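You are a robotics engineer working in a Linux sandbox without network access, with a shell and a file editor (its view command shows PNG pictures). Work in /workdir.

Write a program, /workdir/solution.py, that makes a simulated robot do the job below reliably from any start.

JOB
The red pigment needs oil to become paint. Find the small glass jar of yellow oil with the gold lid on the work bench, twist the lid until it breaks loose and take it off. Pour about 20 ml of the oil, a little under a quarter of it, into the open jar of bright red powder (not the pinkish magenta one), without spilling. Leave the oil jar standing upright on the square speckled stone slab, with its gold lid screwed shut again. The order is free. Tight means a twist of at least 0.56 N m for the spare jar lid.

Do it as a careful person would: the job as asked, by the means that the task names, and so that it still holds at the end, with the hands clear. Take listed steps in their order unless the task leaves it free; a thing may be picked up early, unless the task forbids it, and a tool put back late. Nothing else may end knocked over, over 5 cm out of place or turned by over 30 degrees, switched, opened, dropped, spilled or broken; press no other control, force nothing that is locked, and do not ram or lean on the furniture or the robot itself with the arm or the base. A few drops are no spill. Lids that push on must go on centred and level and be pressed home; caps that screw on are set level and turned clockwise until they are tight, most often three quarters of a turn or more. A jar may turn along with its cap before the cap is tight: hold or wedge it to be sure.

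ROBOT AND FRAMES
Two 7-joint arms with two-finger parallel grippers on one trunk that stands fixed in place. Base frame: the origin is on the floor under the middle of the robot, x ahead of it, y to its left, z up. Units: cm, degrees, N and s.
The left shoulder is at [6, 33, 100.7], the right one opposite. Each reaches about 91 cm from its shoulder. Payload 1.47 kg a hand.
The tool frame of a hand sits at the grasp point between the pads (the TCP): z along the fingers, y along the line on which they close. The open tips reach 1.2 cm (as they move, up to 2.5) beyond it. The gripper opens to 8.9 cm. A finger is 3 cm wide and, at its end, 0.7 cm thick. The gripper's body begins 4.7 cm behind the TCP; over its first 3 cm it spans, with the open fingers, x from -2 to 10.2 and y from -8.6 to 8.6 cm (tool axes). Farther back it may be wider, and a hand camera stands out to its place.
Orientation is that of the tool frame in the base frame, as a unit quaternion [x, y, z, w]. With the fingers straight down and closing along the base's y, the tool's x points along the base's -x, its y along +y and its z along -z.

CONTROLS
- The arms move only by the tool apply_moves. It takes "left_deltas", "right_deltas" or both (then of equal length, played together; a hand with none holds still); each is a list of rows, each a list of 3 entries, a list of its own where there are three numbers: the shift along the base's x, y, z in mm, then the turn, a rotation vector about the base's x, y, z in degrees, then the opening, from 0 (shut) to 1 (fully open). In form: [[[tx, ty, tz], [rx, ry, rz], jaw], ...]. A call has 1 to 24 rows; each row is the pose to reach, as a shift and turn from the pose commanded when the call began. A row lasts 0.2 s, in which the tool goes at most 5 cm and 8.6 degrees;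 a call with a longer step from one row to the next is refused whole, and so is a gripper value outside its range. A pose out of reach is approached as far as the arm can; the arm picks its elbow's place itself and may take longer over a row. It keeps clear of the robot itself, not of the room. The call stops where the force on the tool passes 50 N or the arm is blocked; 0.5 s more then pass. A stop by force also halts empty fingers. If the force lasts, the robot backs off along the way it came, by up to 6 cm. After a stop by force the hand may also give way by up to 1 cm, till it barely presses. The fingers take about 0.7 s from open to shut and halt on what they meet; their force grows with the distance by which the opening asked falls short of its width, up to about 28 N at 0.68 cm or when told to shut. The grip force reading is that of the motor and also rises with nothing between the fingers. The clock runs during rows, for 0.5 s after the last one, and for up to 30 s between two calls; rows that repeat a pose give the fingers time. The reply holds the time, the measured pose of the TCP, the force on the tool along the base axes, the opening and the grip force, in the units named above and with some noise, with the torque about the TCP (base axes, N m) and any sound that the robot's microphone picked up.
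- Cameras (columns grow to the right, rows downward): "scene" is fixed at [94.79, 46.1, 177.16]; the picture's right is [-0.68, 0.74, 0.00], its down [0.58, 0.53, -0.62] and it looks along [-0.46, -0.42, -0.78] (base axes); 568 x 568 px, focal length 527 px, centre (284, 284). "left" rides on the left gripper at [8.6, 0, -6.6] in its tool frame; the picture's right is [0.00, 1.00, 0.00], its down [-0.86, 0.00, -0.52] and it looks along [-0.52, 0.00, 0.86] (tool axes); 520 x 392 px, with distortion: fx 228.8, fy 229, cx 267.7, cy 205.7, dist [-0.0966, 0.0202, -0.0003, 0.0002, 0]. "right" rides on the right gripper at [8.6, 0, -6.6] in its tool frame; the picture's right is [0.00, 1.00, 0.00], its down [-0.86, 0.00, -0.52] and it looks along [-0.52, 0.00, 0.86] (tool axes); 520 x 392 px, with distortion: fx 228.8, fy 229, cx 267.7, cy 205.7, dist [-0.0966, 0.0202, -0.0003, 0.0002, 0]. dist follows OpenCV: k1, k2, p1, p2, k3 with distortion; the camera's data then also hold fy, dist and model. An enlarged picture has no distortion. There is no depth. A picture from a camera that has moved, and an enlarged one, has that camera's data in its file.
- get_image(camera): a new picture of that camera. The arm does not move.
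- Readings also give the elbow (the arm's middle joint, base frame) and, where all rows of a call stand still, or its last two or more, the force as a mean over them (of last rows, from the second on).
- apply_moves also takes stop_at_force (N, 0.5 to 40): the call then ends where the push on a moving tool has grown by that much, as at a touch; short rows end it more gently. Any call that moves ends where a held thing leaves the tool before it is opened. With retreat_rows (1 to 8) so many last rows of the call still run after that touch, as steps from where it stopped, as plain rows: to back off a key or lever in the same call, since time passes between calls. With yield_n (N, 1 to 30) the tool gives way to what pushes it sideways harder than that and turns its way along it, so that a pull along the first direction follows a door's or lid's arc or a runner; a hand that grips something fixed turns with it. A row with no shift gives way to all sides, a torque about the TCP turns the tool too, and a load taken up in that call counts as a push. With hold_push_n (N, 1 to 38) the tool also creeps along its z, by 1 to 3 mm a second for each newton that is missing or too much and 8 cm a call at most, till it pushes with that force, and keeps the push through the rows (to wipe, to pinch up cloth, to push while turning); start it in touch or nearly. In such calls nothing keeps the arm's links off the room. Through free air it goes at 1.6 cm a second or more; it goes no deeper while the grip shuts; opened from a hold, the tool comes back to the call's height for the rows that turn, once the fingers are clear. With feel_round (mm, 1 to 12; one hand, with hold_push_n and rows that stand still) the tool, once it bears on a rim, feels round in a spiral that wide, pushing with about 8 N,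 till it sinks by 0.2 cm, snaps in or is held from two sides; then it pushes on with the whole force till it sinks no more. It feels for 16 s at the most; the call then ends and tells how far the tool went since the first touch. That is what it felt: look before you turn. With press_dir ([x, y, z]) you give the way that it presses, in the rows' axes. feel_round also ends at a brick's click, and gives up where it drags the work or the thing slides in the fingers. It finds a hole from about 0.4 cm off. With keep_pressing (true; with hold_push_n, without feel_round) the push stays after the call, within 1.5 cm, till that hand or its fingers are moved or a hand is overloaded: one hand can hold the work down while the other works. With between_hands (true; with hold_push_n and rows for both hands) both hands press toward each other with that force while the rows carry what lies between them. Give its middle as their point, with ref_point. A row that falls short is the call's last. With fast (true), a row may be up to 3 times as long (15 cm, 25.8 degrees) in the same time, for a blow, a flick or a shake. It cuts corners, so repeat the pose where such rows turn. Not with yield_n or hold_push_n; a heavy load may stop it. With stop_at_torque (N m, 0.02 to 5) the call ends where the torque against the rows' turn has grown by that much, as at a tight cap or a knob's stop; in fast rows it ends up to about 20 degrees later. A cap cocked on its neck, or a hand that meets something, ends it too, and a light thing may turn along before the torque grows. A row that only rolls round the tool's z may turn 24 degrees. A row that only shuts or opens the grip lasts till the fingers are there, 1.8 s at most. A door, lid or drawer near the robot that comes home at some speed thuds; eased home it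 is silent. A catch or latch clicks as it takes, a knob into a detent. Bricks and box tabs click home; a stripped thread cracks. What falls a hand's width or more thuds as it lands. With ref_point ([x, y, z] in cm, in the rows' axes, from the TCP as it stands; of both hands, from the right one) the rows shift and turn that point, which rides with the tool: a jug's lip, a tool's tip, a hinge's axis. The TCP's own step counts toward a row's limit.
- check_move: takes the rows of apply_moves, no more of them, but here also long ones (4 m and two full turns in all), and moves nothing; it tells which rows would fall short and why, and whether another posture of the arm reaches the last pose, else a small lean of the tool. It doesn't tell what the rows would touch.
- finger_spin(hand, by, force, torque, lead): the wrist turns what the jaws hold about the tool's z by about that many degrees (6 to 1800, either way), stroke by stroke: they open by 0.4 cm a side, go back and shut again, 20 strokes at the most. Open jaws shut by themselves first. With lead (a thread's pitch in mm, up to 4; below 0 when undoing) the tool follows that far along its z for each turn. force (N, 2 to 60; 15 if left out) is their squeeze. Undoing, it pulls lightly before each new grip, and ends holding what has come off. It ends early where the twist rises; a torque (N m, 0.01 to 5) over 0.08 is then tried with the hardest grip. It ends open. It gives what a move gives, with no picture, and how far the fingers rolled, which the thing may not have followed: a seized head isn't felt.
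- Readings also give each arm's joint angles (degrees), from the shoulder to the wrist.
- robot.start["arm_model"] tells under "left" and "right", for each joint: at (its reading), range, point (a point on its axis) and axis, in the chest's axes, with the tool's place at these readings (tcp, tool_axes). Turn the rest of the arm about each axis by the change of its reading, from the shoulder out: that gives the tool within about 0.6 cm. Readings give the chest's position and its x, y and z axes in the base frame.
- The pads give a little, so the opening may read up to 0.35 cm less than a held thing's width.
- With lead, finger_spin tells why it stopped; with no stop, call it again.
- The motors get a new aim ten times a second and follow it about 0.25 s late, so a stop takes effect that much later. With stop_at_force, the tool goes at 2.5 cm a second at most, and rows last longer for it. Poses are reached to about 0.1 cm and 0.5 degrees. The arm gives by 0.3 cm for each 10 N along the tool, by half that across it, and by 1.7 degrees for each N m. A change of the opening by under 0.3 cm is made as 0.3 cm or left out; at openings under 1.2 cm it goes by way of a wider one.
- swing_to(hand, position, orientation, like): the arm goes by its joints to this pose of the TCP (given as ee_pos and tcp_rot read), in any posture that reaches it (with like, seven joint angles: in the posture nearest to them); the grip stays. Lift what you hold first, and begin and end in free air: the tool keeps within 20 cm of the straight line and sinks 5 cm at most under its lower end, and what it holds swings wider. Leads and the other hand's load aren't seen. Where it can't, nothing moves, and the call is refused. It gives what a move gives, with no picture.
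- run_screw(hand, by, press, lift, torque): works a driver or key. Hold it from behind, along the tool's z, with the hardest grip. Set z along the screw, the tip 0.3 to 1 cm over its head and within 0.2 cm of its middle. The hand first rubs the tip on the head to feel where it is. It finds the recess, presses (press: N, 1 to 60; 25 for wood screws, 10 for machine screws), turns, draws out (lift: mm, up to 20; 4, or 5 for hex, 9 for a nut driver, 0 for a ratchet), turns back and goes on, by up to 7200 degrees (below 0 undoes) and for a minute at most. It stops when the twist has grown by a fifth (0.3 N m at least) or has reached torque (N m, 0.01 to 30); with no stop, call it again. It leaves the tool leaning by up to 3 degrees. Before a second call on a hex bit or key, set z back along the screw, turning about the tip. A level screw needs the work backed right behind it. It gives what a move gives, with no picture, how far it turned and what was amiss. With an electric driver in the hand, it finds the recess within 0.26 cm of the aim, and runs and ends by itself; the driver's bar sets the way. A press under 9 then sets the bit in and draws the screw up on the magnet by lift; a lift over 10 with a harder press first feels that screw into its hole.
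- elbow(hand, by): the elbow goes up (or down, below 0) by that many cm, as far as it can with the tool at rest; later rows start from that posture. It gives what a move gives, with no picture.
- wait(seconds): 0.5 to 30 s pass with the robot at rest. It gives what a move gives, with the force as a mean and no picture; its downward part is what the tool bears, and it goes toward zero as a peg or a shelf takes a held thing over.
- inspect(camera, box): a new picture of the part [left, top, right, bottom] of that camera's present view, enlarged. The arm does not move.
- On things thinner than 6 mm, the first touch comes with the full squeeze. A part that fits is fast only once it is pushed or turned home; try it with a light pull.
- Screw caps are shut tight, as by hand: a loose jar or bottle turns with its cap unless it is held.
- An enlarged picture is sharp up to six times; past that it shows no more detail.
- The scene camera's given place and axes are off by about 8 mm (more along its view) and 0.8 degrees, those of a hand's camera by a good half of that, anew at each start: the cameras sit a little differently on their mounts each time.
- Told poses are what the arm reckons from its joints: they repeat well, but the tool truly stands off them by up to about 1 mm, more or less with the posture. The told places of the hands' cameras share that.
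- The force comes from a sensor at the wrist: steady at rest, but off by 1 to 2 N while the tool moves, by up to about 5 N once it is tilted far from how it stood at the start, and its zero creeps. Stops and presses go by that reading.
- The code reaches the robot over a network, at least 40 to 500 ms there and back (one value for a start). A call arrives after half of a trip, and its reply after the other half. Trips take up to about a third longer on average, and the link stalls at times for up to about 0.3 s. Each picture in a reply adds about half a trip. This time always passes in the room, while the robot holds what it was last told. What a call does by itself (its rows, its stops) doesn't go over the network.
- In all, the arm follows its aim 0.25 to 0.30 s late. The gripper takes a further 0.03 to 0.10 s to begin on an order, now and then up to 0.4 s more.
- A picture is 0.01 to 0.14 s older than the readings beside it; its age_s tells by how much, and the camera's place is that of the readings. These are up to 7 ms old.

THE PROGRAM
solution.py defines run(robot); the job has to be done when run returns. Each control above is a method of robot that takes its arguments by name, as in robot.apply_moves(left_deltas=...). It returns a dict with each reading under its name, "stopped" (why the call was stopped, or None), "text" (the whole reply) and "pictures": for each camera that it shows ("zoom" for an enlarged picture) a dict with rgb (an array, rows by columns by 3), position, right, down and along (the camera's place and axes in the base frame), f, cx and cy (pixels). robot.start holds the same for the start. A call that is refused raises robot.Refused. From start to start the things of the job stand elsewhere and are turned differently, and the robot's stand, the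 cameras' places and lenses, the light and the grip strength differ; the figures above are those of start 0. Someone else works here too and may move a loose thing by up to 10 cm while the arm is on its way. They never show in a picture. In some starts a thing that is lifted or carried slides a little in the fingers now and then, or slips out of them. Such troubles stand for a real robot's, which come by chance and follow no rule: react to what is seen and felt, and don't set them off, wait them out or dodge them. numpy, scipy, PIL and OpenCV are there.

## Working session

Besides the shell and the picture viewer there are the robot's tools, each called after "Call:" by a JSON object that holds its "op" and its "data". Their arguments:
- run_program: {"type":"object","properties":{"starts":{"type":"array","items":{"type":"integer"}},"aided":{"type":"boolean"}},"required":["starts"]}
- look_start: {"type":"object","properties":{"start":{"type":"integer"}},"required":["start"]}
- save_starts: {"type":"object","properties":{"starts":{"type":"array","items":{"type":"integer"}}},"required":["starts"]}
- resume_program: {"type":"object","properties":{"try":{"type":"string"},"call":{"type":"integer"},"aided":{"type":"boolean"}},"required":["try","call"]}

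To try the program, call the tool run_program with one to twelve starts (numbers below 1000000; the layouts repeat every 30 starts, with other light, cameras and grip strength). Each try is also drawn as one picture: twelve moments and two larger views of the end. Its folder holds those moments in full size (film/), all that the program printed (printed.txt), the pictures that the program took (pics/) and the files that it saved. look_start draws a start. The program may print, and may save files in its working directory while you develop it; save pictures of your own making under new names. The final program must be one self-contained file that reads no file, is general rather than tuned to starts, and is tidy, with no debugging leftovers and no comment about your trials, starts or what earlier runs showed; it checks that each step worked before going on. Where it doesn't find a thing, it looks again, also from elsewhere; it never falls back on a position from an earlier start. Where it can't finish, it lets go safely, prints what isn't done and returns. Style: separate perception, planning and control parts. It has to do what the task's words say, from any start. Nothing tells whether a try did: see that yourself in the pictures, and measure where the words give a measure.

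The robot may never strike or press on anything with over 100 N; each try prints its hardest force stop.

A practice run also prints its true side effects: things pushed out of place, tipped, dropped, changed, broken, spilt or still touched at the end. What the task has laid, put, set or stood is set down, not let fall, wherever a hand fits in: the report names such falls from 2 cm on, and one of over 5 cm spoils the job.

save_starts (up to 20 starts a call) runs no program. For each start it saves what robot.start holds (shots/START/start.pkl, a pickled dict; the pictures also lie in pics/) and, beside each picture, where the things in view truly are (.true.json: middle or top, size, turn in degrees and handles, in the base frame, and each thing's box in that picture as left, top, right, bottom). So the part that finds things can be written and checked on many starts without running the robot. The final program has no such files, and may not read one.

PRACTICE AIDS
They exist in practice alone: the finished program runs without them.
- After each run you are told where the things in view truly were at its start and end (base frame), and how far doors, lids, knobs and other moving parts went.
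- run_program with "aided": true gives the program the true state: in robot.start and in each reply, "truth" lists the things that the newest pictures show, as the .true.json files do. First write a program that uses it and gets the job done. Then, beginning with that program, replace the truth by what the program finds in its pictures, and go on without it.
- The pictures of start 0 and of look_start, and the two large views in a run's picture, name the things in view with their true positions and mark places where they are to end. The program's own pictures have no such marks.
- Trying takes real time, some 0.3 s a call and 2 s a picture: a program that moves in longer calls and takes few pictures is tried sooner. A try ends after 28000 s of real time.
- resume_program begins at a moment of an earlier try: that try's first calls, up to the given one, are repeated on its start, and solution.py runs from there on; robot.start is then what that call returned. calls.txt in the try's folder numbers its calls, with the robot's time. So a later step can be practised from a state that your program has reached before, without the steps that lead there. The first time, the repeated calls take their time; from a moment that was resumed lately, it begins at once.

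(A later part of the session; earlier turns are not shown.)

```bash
        if "hold_push_n" not in options and (np.linalg.norm(position - self.position) > 1.5
                                             or astray > 6):
            return "the pose is out of reach"
        return None

    def follow(self, poses, **options):
        reason = self.try_follow(poses, **options)
        if reason:
            raise Unfinished(f"the {self.name} hand stopped short: {reason}")

    def line(self, position=None, axes=None, step=3.0, turn_step=7.0):
        """Poses along the straight way from here to a pose."""
        shift = np.zeros(3) if position is None else position - self.position
        swivel = np.zeros(3) if axes is None else rotation_vector(axes @ self.axes.T)
        rows = int(np.ceil(max(np.linalg.norm(shift) / step, np.linalg.norm(swivel) / turn_step, 1)))
        return [(self.position + shift * k / rows, turn(swivel * k / rows) @ self.axes)
                for k in range(1, rows + 1)]

    def move(self, position=None, axes=None, step=3.0):
        self.follow(self.line(position, axes, step))

    def rise(self, height):
        self.move(self.position + height * UP)

    def feel(self, position, axes=None, force=5.0, step=0.5):
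        """Go slowly towards a pose. Returns whether the hand met something on the way."""
        return bool(self.try_follow(self.line(position, axes, step), stop_at_force=force))

    def settle(self, position, axes):
        """Go to a pose and correct what the first move leaves over."""
        for _ in range(3):
            self.move(position, axes, step=1.5)
            if (np.linalg.norm(position - self.position) < 0.05
                    and np.linalg.norm(rotation_vector(axes @ self.axes.T)) < 0.35):
                break

    def swing(self, position, axes, posture):
        reply = self.link.call("swing_to", hand=self.name, position=position.tolist(),
                               orientation=Rotation.from_matrix(axes).as_quat().tolist(),
                               like=[float(angle) for angle in posture])
        if reply["stopped"]:
            raise Unfinished(f"the {self.name} arm was stopped: {reply['stopped']}")

    def grip(self, opening):
        self.opening = opening
        self.try_follow(self.line())

    def park(self):
        if self.position[2] < 112:
            self.move(at(self.position, 112))
        self.move(np.array(PARKED[self.name]))

    def level_frame(self):
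        """Upright axes whose y is the line on which the fingers close."""
        closing = heading(azimuth_of(self.axes[:, 1]))
        return np.column_stack([np.cross(closing, UP), closing, UP])


E
cat > src/f_job.py <<'E'
# ======================================================================================
# Control: what stands where
# ======================================================================================

class Bench:
    """What is known of the things on the bench, renewed by looking."""

    def __init__(self, link, hands):
        self.link, self.hands = link, hands
        self.jar = self.red_jar = self.slab = self.clutter = None
        self.sights = []
        self._not_the_jar = np.zeros(PLAN.shape[:2], bool)

    def look(self):
        """Take a picture with each camera and note where the red jar and the slab are now."""
        self.sights = [Sight(self.link.picture("scene"))]
        self.sights += [Sight(hand.look(), hand.eye.mount) for hand in self.hands]
        self.note_slab(self.sights)
        red_jar = None
        if self.red_jar is not None:
            red_jar = find_red_jar(self.sights, around(self.red_jar, 14))
        if red_jar is None:
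            red_jar = find_red_jar(self.sights)
        if red_jar is not None:
            self.red_jar = red_jar

    def note_slab(self, sights):
        slab = find_slab(sights, True if self.slab is None else around(self.slab.centre, 14))
        if slab is not None:
            self.slab = slab

    def note_jar(self):
        """Look for the lid of the shut jar in the latest pictures; whether it was found."""
        near = [] if self.jar is None else [around(self.jar, 14)]
        for where in near + [True]:
            for foot in (BENCH_Z, SLAB_Z):
                jar = find_lid(self.sights, foot + LID_HEIGHT, where & ~self._not_the_jar)
                if jar is not None:
                    self.jar = jar
                    return True
        return False

    def rule_out(self, place):
        self._not_the_jar |= around(place, 2.5)

    def note_clutter(self):
        self.clutter = Clutter(self.sights, self.jar, self.red_jar)

    def search(self):
        """Look, from several places if need be, till all three things have been seen."""
        seen_jar = False
        for lookout in [None] + LOOKOUTS:
            if lookout:
                for hand in self.hands:
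                    hand.park()
                for hand in self.hands:
                    hand.swing(np.array(lookout[hand.name]), tool_axes(0, 50),
                               top_posture(hand.name, 0))
            self.look()
            seen_jar = self.note_jar() or seen_jar
            if seen_jar and self.red_jar is not None and self.slab is not None:
                break
        if not seen_jar:
            raise Unfinished("the oil jar was not found")
        self.note_clutter()

    def top_under(self, place):
        """The height of the surface at a place."""
        return SLAB_Z if self.slab is not None and self.slab.outside(place) < 0 else BENCH_Z

    def even_under(self, place):
        """Whether the jar would stand wholly on the slab or wholly on bare bench there."""
        outside = np.inf if self.slab is None else self.slab.outside(place)
        if outside < 0:
            return outside < -JAR_RADIUS - 1
        return min(outside - 1, self.clutter.to_anything(place)[0]) > JAR_RADIUS + 0.5


# ======================================================================================
# Control: carrying the shut jar
# ======================================================================================

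class Carrier:
    """Moves the shut jar, gripped from above and kept close over the bench."""

    def __init__(self, hand, bench):
        self.hand, self.bench = hand, bench
        self.lid = None         # the lid's middle in the tool frame while the jar is held

    def bring(self, goal, arrived):
        """Carry the jar to goal() till arrived() holds; ends with the open hand over the jar."""
        self.hand.eye.forget_jar()
        self._go_over_jar(swing=True)
        for _ in range(8):
            if not self._see_jar():
                self.hand.park()
                self.bench.search()
                self._go_over_jar(swing=True)
            elif arrived():
                return
            elif self._grasp():
                self._carry(goal)
                self.set_down()
                self._go_over_jar()
        raise Unfinished("the oil jar could not be carried to its place")

    def _axes(self):
        azimuth = choose_top_azimuth(self.hand.name, self.bench.jar, self.bench.clutter)
        return azimuth, tool_axes(azimuth, TOP_PITCH)

    def _go_over_jar(self, swing=False):
        azimuth, axes = self._axes()
        over = at(self.bench.jar, BENCH_Z + 26)
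        if swing:
            self.hand.swing(over, axes, top_posture(self.hand.name, azimuth))
        else:
            self.hand.move(over, axes)

    def _see_jar(self):
        """Make sure from above where the jar is, and go after it if it has been moved."""
        bench, hand = self.bench, self.hand
        for _ in range(3):
            expected = bench.jar
            bench.look()
            if not bench.note_jar():
                return False
            bench.note_clutter()
            if gap(bench.jar, expected) > 5:
                self._go_over_jar()
                continue
            picture = hand.look()
            lid = at(bench.jar, bench.top_under(bench.jar) + LID_HEIGHT)
            loose = hand.eye.fit(picture, LID, lid, spread=(2, 2, 6, 0.05, 0.05), reach=2)
            if loose.support < 0.5 or abs(loose.centre[2] - lid[2]) > 3:
                bench.rule_out(bench.jar)
                return False
            return self._locate(picture)
        return False

    def _locate(self, picture):
        bench = self.bench
        lid = at(bench.jar, bench.top_under(bench.jar) + LID_HEIGHT)
        fit = self.hand.eye.locate_jar(picture, LID, lid)
        if fit:
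            bench.jar = fit.centre[:2]
        return fit is not None

    def _grasp(self):
        """Close in on the jar, looking on the way, and grip it; whether it is held."""
        bench, hand = self.bench, self.hand
        azimuth, axes = self._axes()
        foot = bench.top_under(bench.jar)
        for twist, height in ((35, 17.0), (0, 12.0)):
            expected = bench.jar
            hand.move(at(expected, foot + height), turn(UP * twist) @ axes)
            if not self._locate(hand.look()) or gap(bench.jar, expected) > 1.5:
                self._go_over_jar()
                return False
        hand.move(at(bench.jar, foot + 12))
        if not hand.feel(at(bench.jar, foot + TOP_GRASP_HEIGHT), axes, step=1):
            hand.grip(0)
            if abs(hand.width - 2 * JAR_RADIUS) < 0.45:
                hand.eye.jar_pinched(hand.position, hand.axes[:, 1])
                self._locate(hand.look())
                self.lid = hand.axes.T @ (at(bench.jar, foot + LID_HEIGHT) - hand.position)
                return True
            hand.grip(1)
        hand.rise(8)
        self._go_over_jar()
        return False

    def _lid_in_base(self):
        return self.hand.position + self.hand.axes @ self.lid

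    def _slid(self, picture):
        """See how the jar hangs in the fingers; whether it has slid or is gone."""
        hand = self.hand
        if hand.width < 5:
            self.lid = None
            return True
        expected = self._lid_in_base()
        fits = [hand.eye.fit(picture, LID, expected - drop * UP, hand.level_frame(), IN_FINGERS)
                for drop in (0, 1.5, 3)]
        fit = max(fits, key=lambda fit: fit.support)
        if fit.support < 0.35:
            return True
        if expected[2] - fit.centre[2] < 0.6 and lean(fit.axis) < 10:
            return False
        self.lid = hand.axes.T @ (fit.centre - hand.position)
        return True

    def _go(self, places, foot, **options):
        """Take the jar along the places with its foot at this height; why it stopped, or None."""
        hand = self.hand
        axes, poses = hand.axes, []
        outwards = azimuth_of(hand.position[:2] - SHOULDER[hand.name])
        for place in places:
            turned = turn(UP * (azimuth_of(place - SHOULDER[hand.name]) - outwards)) @ axes
            poses.append((at(place, foot + LID_HEIGHT) - turned @ self.lid, turned))
        return hand.try_follow(poses, **options)

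    def _carry(self, goal):
        """Carry in short legs, with a look after each; ends early where the jar slides."""
        bench, hand = self.bench, self.hand
        passed, target, route = [bench.jar], None, []
        for _ in range(30):
            if target is None or gap(goal(), target) > 3:
                target = goal()
                route = carry_route(passed[-1], target, bench.clutter)
            if not len(route):
                return
            leg, route = route[:5], route[5:]
            by_slab = bench.slab is not None and bench.slab.outside([passed[-1], *leg]).min() < 7
            foot = SLAB_Z + 1.3 if by_slab else BENCH_Z + 1.8
            rise = foot + LID_HEIGHT - self._lid_in_base()[2]
            stopped = abs(rise) > 0.4 and hand.try_follow(hand.line(hand.position + rise * UP, step=1))
            stopped = stopped or self._go(leg, foot, **({"stop_at_force": 6} if by_slab else {}))
            picture = hand.look()
            bench.jar = hand.position[:2]
            if self._slid(picture) or stopped:
                self._seek_even_ground(passed, foot)
                return
            passed += list(leg)
            bench.note_slab([Sight(picture, hand.eye.mount), Sight(self._scene())])

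    def _scene(self):
        return self.hand.link.picture("scene")

    def _seek_even_ground(self, passed, foot):
        """Go back along the way, if need be, to where the jar can be set down."""
        if self.lid is None or self.bench.even_under(self.bench.jar):
            return
        place = next((place for place in passed[::-1] if self.bench.even_under(place)), passed[0])
        self.hand.feel(self.hand.position + (foot + LID_HEIGHT - self._lid_in_base()[2]) * UP)
        here = self._lid_in_base()[:2]
        self._go(np.linspace(here, place, int(gap(here, place) / 2) + 2), foot, stop_at_force=8)

    def set_down(self):
        """Lower the jar till it stands, let go and rise."""
        hand = self.hand
        if self.lid is not None:
            lid = self._lid_in_base()
            self.bench.jar = lid[:2]
            down = lid[2] - LID_HEIGHT - BENCH_Z + 1
            hand.feel(hand.position - down * UP, force=3, step=0.25)
        self.lid = None
        hand.grip(1)
        hand.eye.forget_jar()
        hand.rise(10)


# ======================================================================================
# Control: holding the jar and pouring
# ======================================================================================

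class Holder:
    """The hand that holds the jar from the side, reads its level and pours."""

    def __init__(self, hand, bench):
        self.hand, self.bench = hand, bench
        self.azimuth = None
        self.jar = None         # where the jar stands, as this hand sees it
        self.mouth = None       # the middle of the jar's mouth in the tool frame
        self.engaged = False    # whether the fingers are round the jar
        self.pour = None        # the plan of the pour while the jar is aloft

    def take_hold(self, station):
        """Come up to the shut jar, looking on the way, and grip it; whether it is held."""
        hand, bench = self.hand, self.bench
        self.azimuth, self.jar = station.azimuth, bench.jar
        ahead = heading(self.azimuth)
        position, axes = holder_pose(self.jar, self.azimuth)
        hand.swing(position - 12 * ahead + 15 * UP, axes, HOLD_POSTURE)
        crowding = station_cost(station, bench.clutter, bench.slab)
        bench.look()
        bench.note_clutter()
        if not self._locate(LID) or station_cost(station, bench.clutter, bench.slab) > crowding + 9:
            return False
        self.engaged = True
        for short in (12, 6, 0):
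            position = holder_pose(self.jar, self.azimuth)[0] - short * ahead
            if hand.feel(position, axes, force=6, step=1.5) or not self._locate(LID):
                self.withdraw()
                return False
        if self._close(LID):
            return True
        self.withdraw()
        return False

    def _locate(self, shape, picture=None):
        height = LID_HEIGHT if shape is LID else JAR_HEIGHT
        fit = self.hand.eye.locate_jar(picture or self.hand.look(), shape,
                                       at(self.jar, BENCH_Z + height))
        if fit is None or gap(fit.centre, self.jar) > 2:
            return False
        self.jar = fit.centre[:2]
        return True

    def _close(self, shape):
        hand = self.hand
        hand.settle(*holder_pose(self.jar, self.azimuth))
        hand.grip(0)
        if abs(hand.width - 2 * JAR_RADIUS) > 0.45:
            return False
        hand.eye.jar_pinched(hand.position, hand.axes[:, 1])
        if not self._locate(shape, None if shape is LID else self._rim_picture()):
            return False
        self.mouth = hand.axes.T @ (at(self.jar, BENCH_Z + JAR_HEIGHT) - hand.position)
        return True

    def _rim_picture(self):
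        return self.hand.zoom(self.hand.look(), at(self.jar, BENCH_Z + JAR_HEIGHT - 0.7), 3.3)

    def read_level(self):
        """Let the open jar stand free, read its level through the mouth and grip it anew."""
        hand, levels = self.hand, []
        hand.grip(1)
        hand.eye.forget_jar()
        for raised in (0, 3, 5):
            position, axes = holder_pose(self.jar, self.azimuth)
            hand.move(at(hand.position, position[2] + raised), axes)
            picture = self._rim_picture()
            if self._locate(RIM, picture) and raised:
                levels.append(oil_level(picture, hand.eye.mount, self.jar))
        position, axes = holder_pose(self.jar, self.azimuth)
        hand.move(at(position, hand.position[2]))
        if hand.feel(position, axes, step=1) or not self._close(RIM):
            raise Unfinished("the open jar could not be gripped again")
        levels = [level for level in levels if level is not None]
        return float(np.mean(levels)) if levels else None

    def _jar_is_firm(self):
        """See how the open jar sits in the fingers; whether it is fit to pour from."""
        hand = self.hand
        if abs(hand.width - 2 * JAR_RADIUS) > 0.45:
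            return False
        frame = hand.axes @ tool_axes(0, HOLD_PITCH).T
        expected = hand.position + hand.axes @ self.mouth
        fit = hand.eye.fit(hand.look(), RIM, expected, frame, IN_FINGERS, reach=1.2)
        if fit.support < 0.4 or np.linalg.norm(fit.centre - expected) > 1.2:
            return False
        if self.pour:
            self.pour.mouth = hand.axes.T @ (fit.centre - hand.position)
        return True

    def pour_down_to(self, level, target):
        """Pour from the present level to the target level, and stand the jar back on the bench.

        It comes back without pouring if the jar slides in the fingers on the way.
        """
        self.pour = Pour(self.bench.red_jar, self.azimuth, self.mouth)
        self.hand.try_follow(self.hand.line(self.hand.position + 2 * UP, step=0.7))
        if self._jar_is_firm():
            self.hand.move(at(self.hand.position, BENCH_Z + 22), step=2.5)
            if self._aim():
                self._tip(tilt_for(level), tilt_for(target))
        self.stand_jar()

    def _aim(self):
        """Bring the half-tipped jar over the red jar's mouth; whether it is ready to pour."""
        hand, pour = self.hand, self.pour
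        look = (pour.LOOK_TILT, pour.LOOK_RAISE + 1, 6)
        ready = (pour.LOOK_TILT, pour.LOOK_RAISE, 0)
        self._choose_pour_azimuth(look)
        hand.move(*pour.pose(0, 4, look[2]), step=2.5)
        hand.follow(pour.path((0, 4, look[2]), look, 8))
        for sidestep in (0, 0, 0, 8, -8, 0, 0):
            hand.move(pour.pose(*look)[0] + sidestep * heading(pour.azimuth + 90))
            red_jar = self._see_red_jar(14, 0.45)
            if red_jar is None:
                self.bench.look()
                pour.red_jar = self.bench.red_jar
                continue
            moved, pour.red_jar = gap(red_jar, pour.red_jar), red_jar
            self.bench.red_jar = red_jar
            if moved > 2.5 or sidestep:
                continue
            hand.move(*pour.pose(*ready))
            red_jar = self._see_red_jar(5, 0.2)
            if red_jar is not None and gap(red_jar, pour.red_jar) < 1.5:
                return self._jar_is_firm()
        raise Unfinished("the red jar's mouth could not be made out")

    def _choose_pour_azimuth(self, look):
        pour = self.pour
        for twist in (0, -15, 15, -30, 30, -45):
            pour.azimuth = self.azimuth + twist
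            if self.hand.reaches([pour.pose(0, 4, look[2]), pour.pose(*look), pour.pose(60),
                                  pour.pose(80)]):
                return
        raise Unfinished("the red jar is out of reach")

    def _see_red_jar(self, radius, support):
        picture, eye = self.hand.look(), self.hand.eye
        rough = find_red_jar([Sight(picture, eye.mount)], around(self.pour.red_jar, radius))
        if rough is None:
            return None
        fit = eye.fit(picture, POWDER, at(rough, BENCH_Z), spread=FILLED, reach=2.5)
        return fit.centre[:2] if fit.support > support else None

    def _tilt(self):
        return lean(self.hand.axes @ tool_axes(0, HOLD_PITCH).T @ UP)

    def _tip(self, onset, tilt):
        """Tip slowly past the tilt where the oil starts to run, let it drain, and tip back."""
        hand, pour = self.hand, self.pour
        brink = min(onset, tilt) - 4
        hand.follow(pour.path((pour.LOOK_TILT, pour.LOOK_RAISE, 0), (brink, 0, 0), 8))
        hand.follow(pour.path((brink, 0, 0), (tilt - 1, 0, 0), int(tilt - brink) + 1))
        for _ in range(2):
            if tilt - self._tilt() > 0.1:
                hand.follow([pour.pose(tilt)])
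        hand.link.wait(6)
        hand.follow(pour.path((tilt, 0, 0), (pour.LOOK_TILT, 1, 0), 6))
        hand.link.wait(1.5)

    def stand_jar(self):
        """Right the jar, bring it back over its place and lower it till it stands."""
        hand, pour = self.hand, self.pour
        position, axes = holder_pose(self.jar, self.azimuth)
        if self._tilt() > 10:
            hand.move(at(hand.position, max(hand.position[2], pour.pose(0, 4)[0][2])))
            hand.move(axes=tool_axes(pour.azimuth, HOLD_PITCH))
        if gap(hand.position, position) > 1:
            hand.move(at(position, hand.position[2]), axes, step=2.5)
        if hand.position[2] > position[2] + 5:
            hand.move(position + 4.5 * UP, axes, step=2.5)
        hand.feel(position - 0.3 * UP, axes, force=3, step=0.25)
        self.pour = None

    def lid_is_home(self):
        """Whether the lid sits level and all the way down on the jar."""
        home = at(self.jar, BENCH_Z + LID_HEIGHT)
        fit = self.hand.eye.fit(self.hand.look(), LID, home, spread=ON_NECK)
        return fit.support > 0.5 and fit.centre[2] - home[2] < 0.2 and lean(fit.axis) < 3

    def withdraw(self):
        self.hand.grip(1)
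        self.hand.move(self.hand.position - 10 * heading(self.azimuth) + UP)
        self.hand.rise(18)
        self.engaged = False


# ======================================================================================
# Control: the lid
# ======================================================================================

class Capper:
    """The hand that unscrews the lid of the held jar, keeps it and screws it on again."""

    STROKE = 50.0           # degrees to either side; more would bring it to the holder's camera
    THREAD_PITCH = 1.35
    LOOSE_OPENING = 0.84
    TORQUE = TIGHT_NM + 0.22

    def __init__(self, hand, holder):
        self.hand, self.holder = hand, holder
        self.offset = np.zeros(2)   # the jar's place for this hand less that for the holder
        self.bias = np.zeros(3)     # what a fit of the lid between the fingers is off by
        self.has_lid = False

    def _jar(self, z):
        return at(self.holder.jar + self.offset, z)

    def _axes(self, roll):
        return tool_axes(self.holder.azimuth + roll, 90)

    def _holds_lid(self):
        return abs(self.hand.width - 6.1) < 0.4

    def _lid_in_hand(self):
        """The lid's middle and axis in the tool frame."""
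        hand = self.hand
        expected = hand.position - LID_GRASP_ABOVE * UP
        fit = hand.eye.fit(hand.look(), LID, expected, hand.level_frame(), IN_FINGERS, reach=1.2)
        if fit.support < 0.5:
            raise Unfinished("the lid could not be made out in the fingers")
        return hand.axes.T @ (fit.centre - hand.position) - self.bias, hand.axes.T @ fit.axis

    def find_lid(self):
        """Look at the lid from three sides, which also shows where this hand's camera sits."""
        hand, lid_z = self.hand, BENCH_Z + LID_HEIGHT
        hand.eye.forget_jar()
        hand.swing(self._jar(lid_z + 14), self._axes(0), LID_POSTURE)
        for roll, height in ((0, 14), (self.STROKE, 7), (-self.STROKE, 5)):
            hand.move(self._jar(lid_z + height), self._axes(roll))
            fit = hand.eye.locate_jar(hand.look(), LID, self._jar(lid_z))
            if fit is None:
                raise Unfinished("the lid could not be made out from above")
            self.offset = fit.centre[:2] - self.holder.jar

    def _grip_lid(self, lid, roll):
        hand, position = self.hand, lid + LID_GRASP_ABOVE * UP
        hand.grip(self.LOOSE_OPENING)
        hand.move(at(position, max(hand.position[2], position[2])), self._axes(roll))
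        if hand.position[2] > position[2] + 1 and hand.feel(position):
            raise Unfinished("something is in the way of the fingers at the lid")
        hand.settle(position, self._axes(roll))
        hand.grip(0)
        if not self._holds_lid():
            raise Unfinished("the fingers did not close on the lid")

    def _turn(self, angle, **options):
        """Turn the lid about the jar's axis, following the thread; why it stopped, or None."""
        hand, axis = self.hand, self._jar(self.hand.position[2])
        arm = hand.position - axis
        poses = [(axis + turn(UP * a) @ arm + UP * self.THREAD_PITCH * a / 360, turn(UP * a) @ hand.axes)
                 for a in np.linspace(0, angle, 25)[1:]]
        return hand.try_follow(poses, **options)

    def unscrew(self):
        """Turn the lid stroke by stroke till a light pull lifts it off."""
        hand, lid_z = self.hand, BENCH_Z + LID_HEIGHT
        for stroke in range(6):
            self._grip_lid(self._jar(lid_z + (0.25 if stroke else 0)), -self.STROKE)
            if stroke == 0 and not self.bias.any():
                self.bias = self._lid_in_hand()[0] - hand.axes.T @ (self._jar(lid_z) - hand.position)
            if self._turn(2 * self.STROKE + 4):
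                continue
            if not hand.feel(hand.position + 1.5 * UP, force=4, step=0.15) and self._holds_lid():
                self.has_lid = True
                hand.move(self._jar(lid_z + 5), self._axes(0))
                return
        raise Unfinished("the lid did not come off")

    def stand_aside(self):
        beyond = self._jar(BENCH_Z + 17) + 5 * heading(self.holder.azimuth)
        self.hand.move(beyond)
        self.hand.move(beyond + [-4.5, 14, 0])

    def _seat(self):
        """Set the lid level on the neck; whether it has sunk over the rim."""
        hand, lid_z = self.hand, BENCH_Z + LID_HEIGHT
        hand.move(self._jar(lid_z + 4.5), self._axes(self.STROKE))
        for attempt in range(3):
            middle, axis = self._lid_in_hand()
            axes = self._axes(self.STROKE)
            axes = turn(np.degrees(np.cross(axes @ axis, UP))) @ axes
            hand.settle(self._jar(lid_z + 1.4) - axes @ middle, axes)
            hand.feel(hand.position - 1.6 * UP, force=4, step=0.12)
            if (hand.position + hand.axes @ middle)[2] > lid_z + 0.55:
                hand.try_follow(hand.line() * 3, hold_push_n=6, feel_round=4)
            if (hand.position + hand.axes @ middle)[2] < lid_z + 0.55:
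                return True
            hand.rise(2.5)
        return False

    def _tighten(self):
        """Turn the lid clockwise stroke by stroke; whether it came to a firm stop."""
        hand = self.hand
        for _ in range(8):
            stopped = self._turn(-2 * self.STROKE, hold_push_n=5, stop_at_torque=self.TORQUE)
            loaded = hand.twist
            hand.grip(self.LOOSE_OPENING)
            self.has_lid = False
            if stopped and abs(loaded - hand.twist) > TIGHT_NM + 0.05:
                return True
            self._grip_lid(self._jar(BENCH_Z + LID_HEIGHT + 0.15), self.STROKE)
        return False

    def screw_on(self):
        """Screw the lid tight and check it; a lid that sits askew is taken off and set anew."""
        hand, lid_z = self.hand, BENCH_Z + LID_HEIGHT
        hand.move(self._jar(BENCH_Z + 17) + 5 * heading(self.holder.azimuth), self._axes(0))
        for _ in range(3):
            if not self._holds_lid():
                raise Unfinished("the lid has been dropped")
            if not self._seat():
                raise Unfinished("the lid did not go over the jar's rim")
            tight = self._tighten()
            hand.grip(1)
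            hand.move(at(hand.position, lid_z + 5))
            hand.move(self._jar(lid_z + 8), self._axes(0))
            if tight and self.holder.lid_is_home():
                hand.rise(10)
                return
            self.unscrew()
        raise Unfinished("the lid could not be screwed tight")


# ======================================================================================
# The job
# ======================================================================================

class Job:
    def __init__(self, robot):
        link = Link(robot)
        self.left, self.right = Hand(link, "left"), Hand(link, "right")
        self.bench = Bench(link, (self.left, self.right))
        self.holder = Holder(self.right, self.bench)
        self.capper = Capper(self.left, self.holder)
        self.carrier = None
        self.undone = ["take the lid off", "pour the oil", "screw the lid shut",
                       "stand the jar on the slab"]

    def do(self):
        self.bench.search()
        self.hold_jar()
        self.capper.find_lid()
        self.capper.unscrew()
        self.capper.stand_aside()
        self.undone.remove("take the lid off")
        self.dose()
        self.capper.screw_on()
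        self.undone.remove("screw the lid shut")
        self.holder.withdraw()
        self.put_on_slab()
        self.undone.remove("stand the jar on the slab")

    def station(self):
        return choose_station(self.bench.jar, self.bench.clutter, self.bench.slab)

    def hold_jar(self):
        """Bring the jar to where both hands can work on it, and hold it there."""
        bench = self.bench
        for _ in range(4):
            if self.station().place is not bench.jar:
                near, other = (self.right, self.left) if bench.jar[1] < -3 else (self.left, self.right)
                other.park()
                goal = self.station().place
                self.carrier = Carrier(near, bench)
                self.carrier.bring(lambda: goal, lambda: gap(bench.jar, goal) < 1.5)
            self.left.park()
            azimuth = min(WORK_AZIMUTHS, key=lambda azimuth: 0.1 * abs(azimuth - 63) + station_cost(
                Station(bench.jar, azimuth), bench.clutter, bench.slab))
            if self.holder.take_hold(Station(bench.jar, azimuth)):
                return
            bench.search()
        raise Unfinished("the oil jar could not be taken hold of")

    def dose(self):
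        """Pour, read how far the level has sunk, and add what is missing."""
        holder = self.holder
        first = level = holder.read_level()
        target = first - (DOSE_ML - 0.5) / ML_PER_CM
        for _ in range(5):
            self.bench.look()
            holder.pour_down_to(level, target)
            before, level = level, holder.read_level()
            poured = (first - level) * ML_PER_CM
            print(f"poured {poured:.1f} ml")
            if poured > DOSE_ML - 2:
                self.undone.remove("pour the oil")
                return
            if before - level > 0.05:
                target -= (DOSE_ML - poured) / ML_PER_CM

    def put_on_slab(self):
        bench = self.bench
        bench.jar = self.holder.jar
        self.right.move(self.right.position + [-3, -8, 6])
        self.carrier = Carrier(self.left, bench)
        self.carrier.bring(lambda: slab_goal(bench.slab),
                           lambda: bench.slab.outside(bench.jar) < -JAR_RADIUS - 2)


def run(robot):
    job = Job(robot)
    try:
        job.do()
    except Unfinished as trouble:
        print(f"Stopped: {trouble}.")
    if job.undone:
        print("Not done: " + "; ".join(job.undone) + ".")
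E
sh dev/build.sh; python3 -c "
import sys; sys.path.insert(0,'dev'); import prog"
cat > dev/spy.py <<'E'
"""Development wrapper: logs calls and compares estimates with the truth; the program itself never sees the truth."""
import sys, pickle, contextlib, traceback, functools, time
import numpy as np
import prog
np.set_printoptions(precision=2,suppress=True,linewidth=220)
class Spy:
    def __init__(s,robot):
        s.r=robot; s.Refused=robot.Refused; s.known={}; s.n=0; s.last=robot.start; s.saved=[]; s.rel={}; s.hook=None; s.tag=''
        s.note(robot.start); s.start={k:v for k,v in robot.start.items() if k!='truth'}
    def note(s,r):
        for t in r.get('truth') or []:
            o=s.known.get(t['name'])
            if o and np.linalg.norm(np.array(o['centre'])-t['centre'])>.75:
                held='spare' in t['name'] and min(s.last['left_grip_width'],s.last['right_grip_width'])<7.2
                if not held: print('  MOVED',s.n,s.last['time_s'],t['name'],o['centre'],t['centre'])
            s.known[t['name']]=t
    def __getattr__(s,name):
        def f(**k):
            if s.hook: k=s.hook(s,name,k) or k
            r=getattr(s.r,name)(**k); s.n+=1
            if 'left_ee_pos' in r: s.last=r
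            if r.get('stopped'): print('    STOP',s.n,name,r['stopped'][:130])
            std=('time_s','left_','right_','chest','stopped in','taken','every row')
            ex=[l[:200] for l in r['text'].split('\n') if l and not l.startswith(std) and 'joints allow' not in l and 'times; it has' not in l]
            if ex: print('    ',s.n,name,ex)
            s.note(r)
            if 'left_ee_pos' in r and s.known:
                for h in ('left','right'):
                    if not 5<r[h+'_grip_width']<6.9: s.rel.pop(h,None); continue
                    p=np.array(r[h+'_ee_pos']); R=prog.Rotation.from_quat(r[h+'_tcp_rot']).as_matrix()
                    n='spare jar lid' if R[2,2]<-.98 else 'spare jar'
                    if not any(t['name']==n for t in r.get('truth') or []): continue
                    v=R.T@(np.array(s.known[n]['centre'])-p)
                    if h in s.rel and np.linalg.norm(v-s.rel[h])>.25: print('  SLIDE',s.n,r['time_s'],h,n,v-s.rel[h],'tilt',s.known[n]['tilt'],'w',r[h+'_grip_width'],'z',s.known[n]['foot_top_z']); s.rel[h]=v
                    s.rel.setdefault(h,v)
            for c,p in r.get('pictures',{}).items():
                s.saved.append(dict(pic=p,cam=k.get('camera'),tag=s.tag,n=s.n,known=dict(s.known),last={a:b for a,b in s.last.items() if a not in('pictures','truth','text')}))
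            return {a:b for a,b in r.items() if a!='truth'}
        return f
    def T(s,n): return np.array(s.known[n]['centre']) if n in s.known else np.full(3,np.nan)
def watch(spy):
    def wrap(cls,name,after=None):
        f=getattr(cls,name); f=getattr(f,'__wrapped__',f)
        @functools.wraps(f)
        def g(self,*a,**k):
            old=spy.tag; spy.tag=name
            if after is None: print(f'[{spy.n} t={spy.last["time_s"]}] {cls.__name__}.{name}',*[x for x in a if not isinstance(x,dict) and not callable(x)])
            try: r=f(self,*a,**k)
            finally: spy.tag=old
            if after: 
                m=after(self,r,*a,**k)
                if m: print(f'  [{spy.n}] {name}',m)
            elif r is not None: print(f'  [{spy.n}] {name} ->',r)
            return r
        setattr(cls,name,g)
    def fit(self,r,pic,shape,*a,**k):
        if r is None: return 'None'
        L=spy.known.get('spare jar'); 
        ref=spy.T('spare jar lid') if shape is prog.LID else spy.T('red pigment jar')*[1,1,0]+[0,0,86] if shape is prog.POWDER else spy.T('spare jar')+r.axis*4.3
        return f"{'lid' if shape is prog.LID else 'red' if shape is prog.POWDER else 'rim'} in {spy.tag} at {r.centre} err {r.centre-ref} lean {prog.lean(r.axis):.1f} sup {r.support:.2f}"
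    wrap(prog.Eye,'fit',fit); wrap(prog.Eye,'locate_jar',lambda self,r,*a,**k: fit(self,r,*a,**k)+f' m {self.mount}')
    def look(self,r):
        e=lambda a,n: 'None' if a is None else '%.1f'%prog.gap(a,spy.T(n))
        return f"red {e(self.red_jar,'red pigment jar')} slab {e(self.slab and self.slab.centre,'granite grinding slab')}"
    wrap(prog.Bench,'look',look)
    for cls in (prog.Carrier,prog.Holder,prog.Capper,prog.Job,prog.Bench):
        for n in ('search','bring','_grasp','_carry','set_down','_seek_even_ground','take_hold','read_level','pour_down_to','_aim','_tip','stand_jar','lid_is_home','withdraw','find_lid','unscrew','stand_aside','_seat','_tighten','screw_on','_turn','fetch_lid','let_go'):
            if hasattr(cls,n): wrap(cls,n)
    for cls,n in ((prog.Carrier,'_see_jar'),(prog.Carrier,'_slid'),(prog.Holder,'_close'),(prog.Holder,'_jar_is_firm'),(prog.Holder,'_see_red_jar'),(prog.Capper,'_lid_in_hand')):
        if hasattr(cls,n): wrap(cls,n,lambda *a,**k: None)
    def grip(self,r,o):
        l=spy.last; h=self.name; t=spy.known.get('spare jar lid',{})
        return f"{h} {o} p {self.position} w {self.width} g {l[h+'_grasp_force']} F {l[h+'_force']} T {l[h+'_wrist_torque']} J {np.round(l[h+'_joint angles']).astype(int)} lid {t.get('centre')} {t.get('yaw')} {t.get('tilt')}"
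    wrap(prog.Hand,'grip',grip)
    wrap(prog.Link,'wait',lambda self,r,s: f"{s} tilt {prog.lean(prog.Rotation.from_quat(spy.last['right_tcp_rot']).as_matrix()@prog.tool_axes(0,8).T@prog.UP):.2f} J {np.round(spy.last['right_joint angles']).astype(int)}")
    lv=getattr(prog.oil_level,'__wrapped__',prog.oil_level)
    @functools.wraps(lv)
    def level(*a): r=lv(*a); print('  level',r); return r
    prog.oil_level=level
def main(robot,body=None,hook=None,keep=True):
    with open('log.txt','w') as f, contextlib.redirect_stdout(f):
        spy=Spy(robot); spy.hook=hook; watch(spy); t=time.time()
        try: (body or prog.run)(spy)
        except Exception: traceback.print_exc(file=f)
        print('END calls',spy.n,'sim',spy.last['time_s'],'real %.0f'%(time.time()-t),'pics',len(spy.saved))
        if keep: pickle.dump(dict(shots=spy.saved),open('shots.pkl','wb'))
    print(*[l[:150] for l in open('log.txt') if l.startswith(('Stopped','Not done','poured','Poured','Traceback','END','  MOVED'))][:12],sep='')
E
cat > solution.py <<'E'
import sys; sys.path.insert(0,'/workdir/dev')
import spy
def run(robot): spy.main(robot)
E
df -h /workdir | tail -1
```

```text
/dev/vda        252G  2.0G   80G   3% /
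```

Call:
{"op": "run_program", "data": {"starts": [4], "aided": true}}

```text
start 4: the program ran to its end; ended at 453 s after 319 calls; force stops 0; side effects: spare jar is still touched; spare jar/cap is still touched; picture: runs/014_start4/film.png
truly, at the start (base frame, cm): spare jar middle [43.0, -23.0, 90.3], turned -12.0 degrees; red pigment jar middle [63.2, -23.3, 91.7], turned -90.0 degrees; granite grinding slab middle [63.2, 28.2, 87.0], turned 174.0 degrees; spare jar lid middle [43.0, -23.0, 94.3], turned -12.0 degrees
truly, at the end (base frame, cm): spare jar middle [46.1, 0.1, 90.8], turned -8.0 degrees; red pigment jar middle [63.2, -23.3, 91.7], turned -90.0 degrees; granite grinding slab middle [63.2, 28.2, 87.0], turned 174.0 degrees; spare jar lid middle [46.0, 0.3, 96.4], turned -84.0 degrees; navy jar lid middle [63.4, -1.9, 86.5], turned -90.0 degrees; red-stained jar lid middle [59.7, -13.8, 86.5], turned 90.0 degrees; pigment spoon middle [60.0, 12.5, 86.7], turned 5.0 degrees; violet-stained jar lid middle [67.1, -8.2, 86.5], turned 90.0 degrees; blue-stained jar lid middle [70.5, -2.6, 86.5], turned 90.0 degrees; violet pigment jar middle [67.0, -15.8, 91.7], turned -90.0 degrees; blue pigment jar middle [74.2, -7.8, 90.3], turned -90.0 degrees; typed paper slip middle [73.0, -14.1, 86.0], its own corners [[73.4, -12.4, 86.0], [72.1, -15.5, 86.0], [72.6, -15.7, 86.0], [73.9, -12.6, 86.0]], 100% lying open; pencil middle [62.1, -29.2, 86.3], turned 157.0 degrees; magenta-stained jar lid middle [77.0, -14.9, 86.5], turned 90.0 degrees; magenta pigment jar middle [73.5, -21.6, 91.7], turned -90.0 degrees; ochre pigment jar middle [69.3, -27.8, 91.8], turned -90.0 degrees
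truly, parts that move: right hot plate heat dial turns from 210 (shut) to 0 (open) degrees: 210 at the start, 210 to 210 on the way, 210 at the end
poured 24.9 ml
Stopped: the lid did not come off.
Not done: screw the lid shut; stand the jar on the slab.
END calls 319 sim 453.2 real 963 pics 57
```

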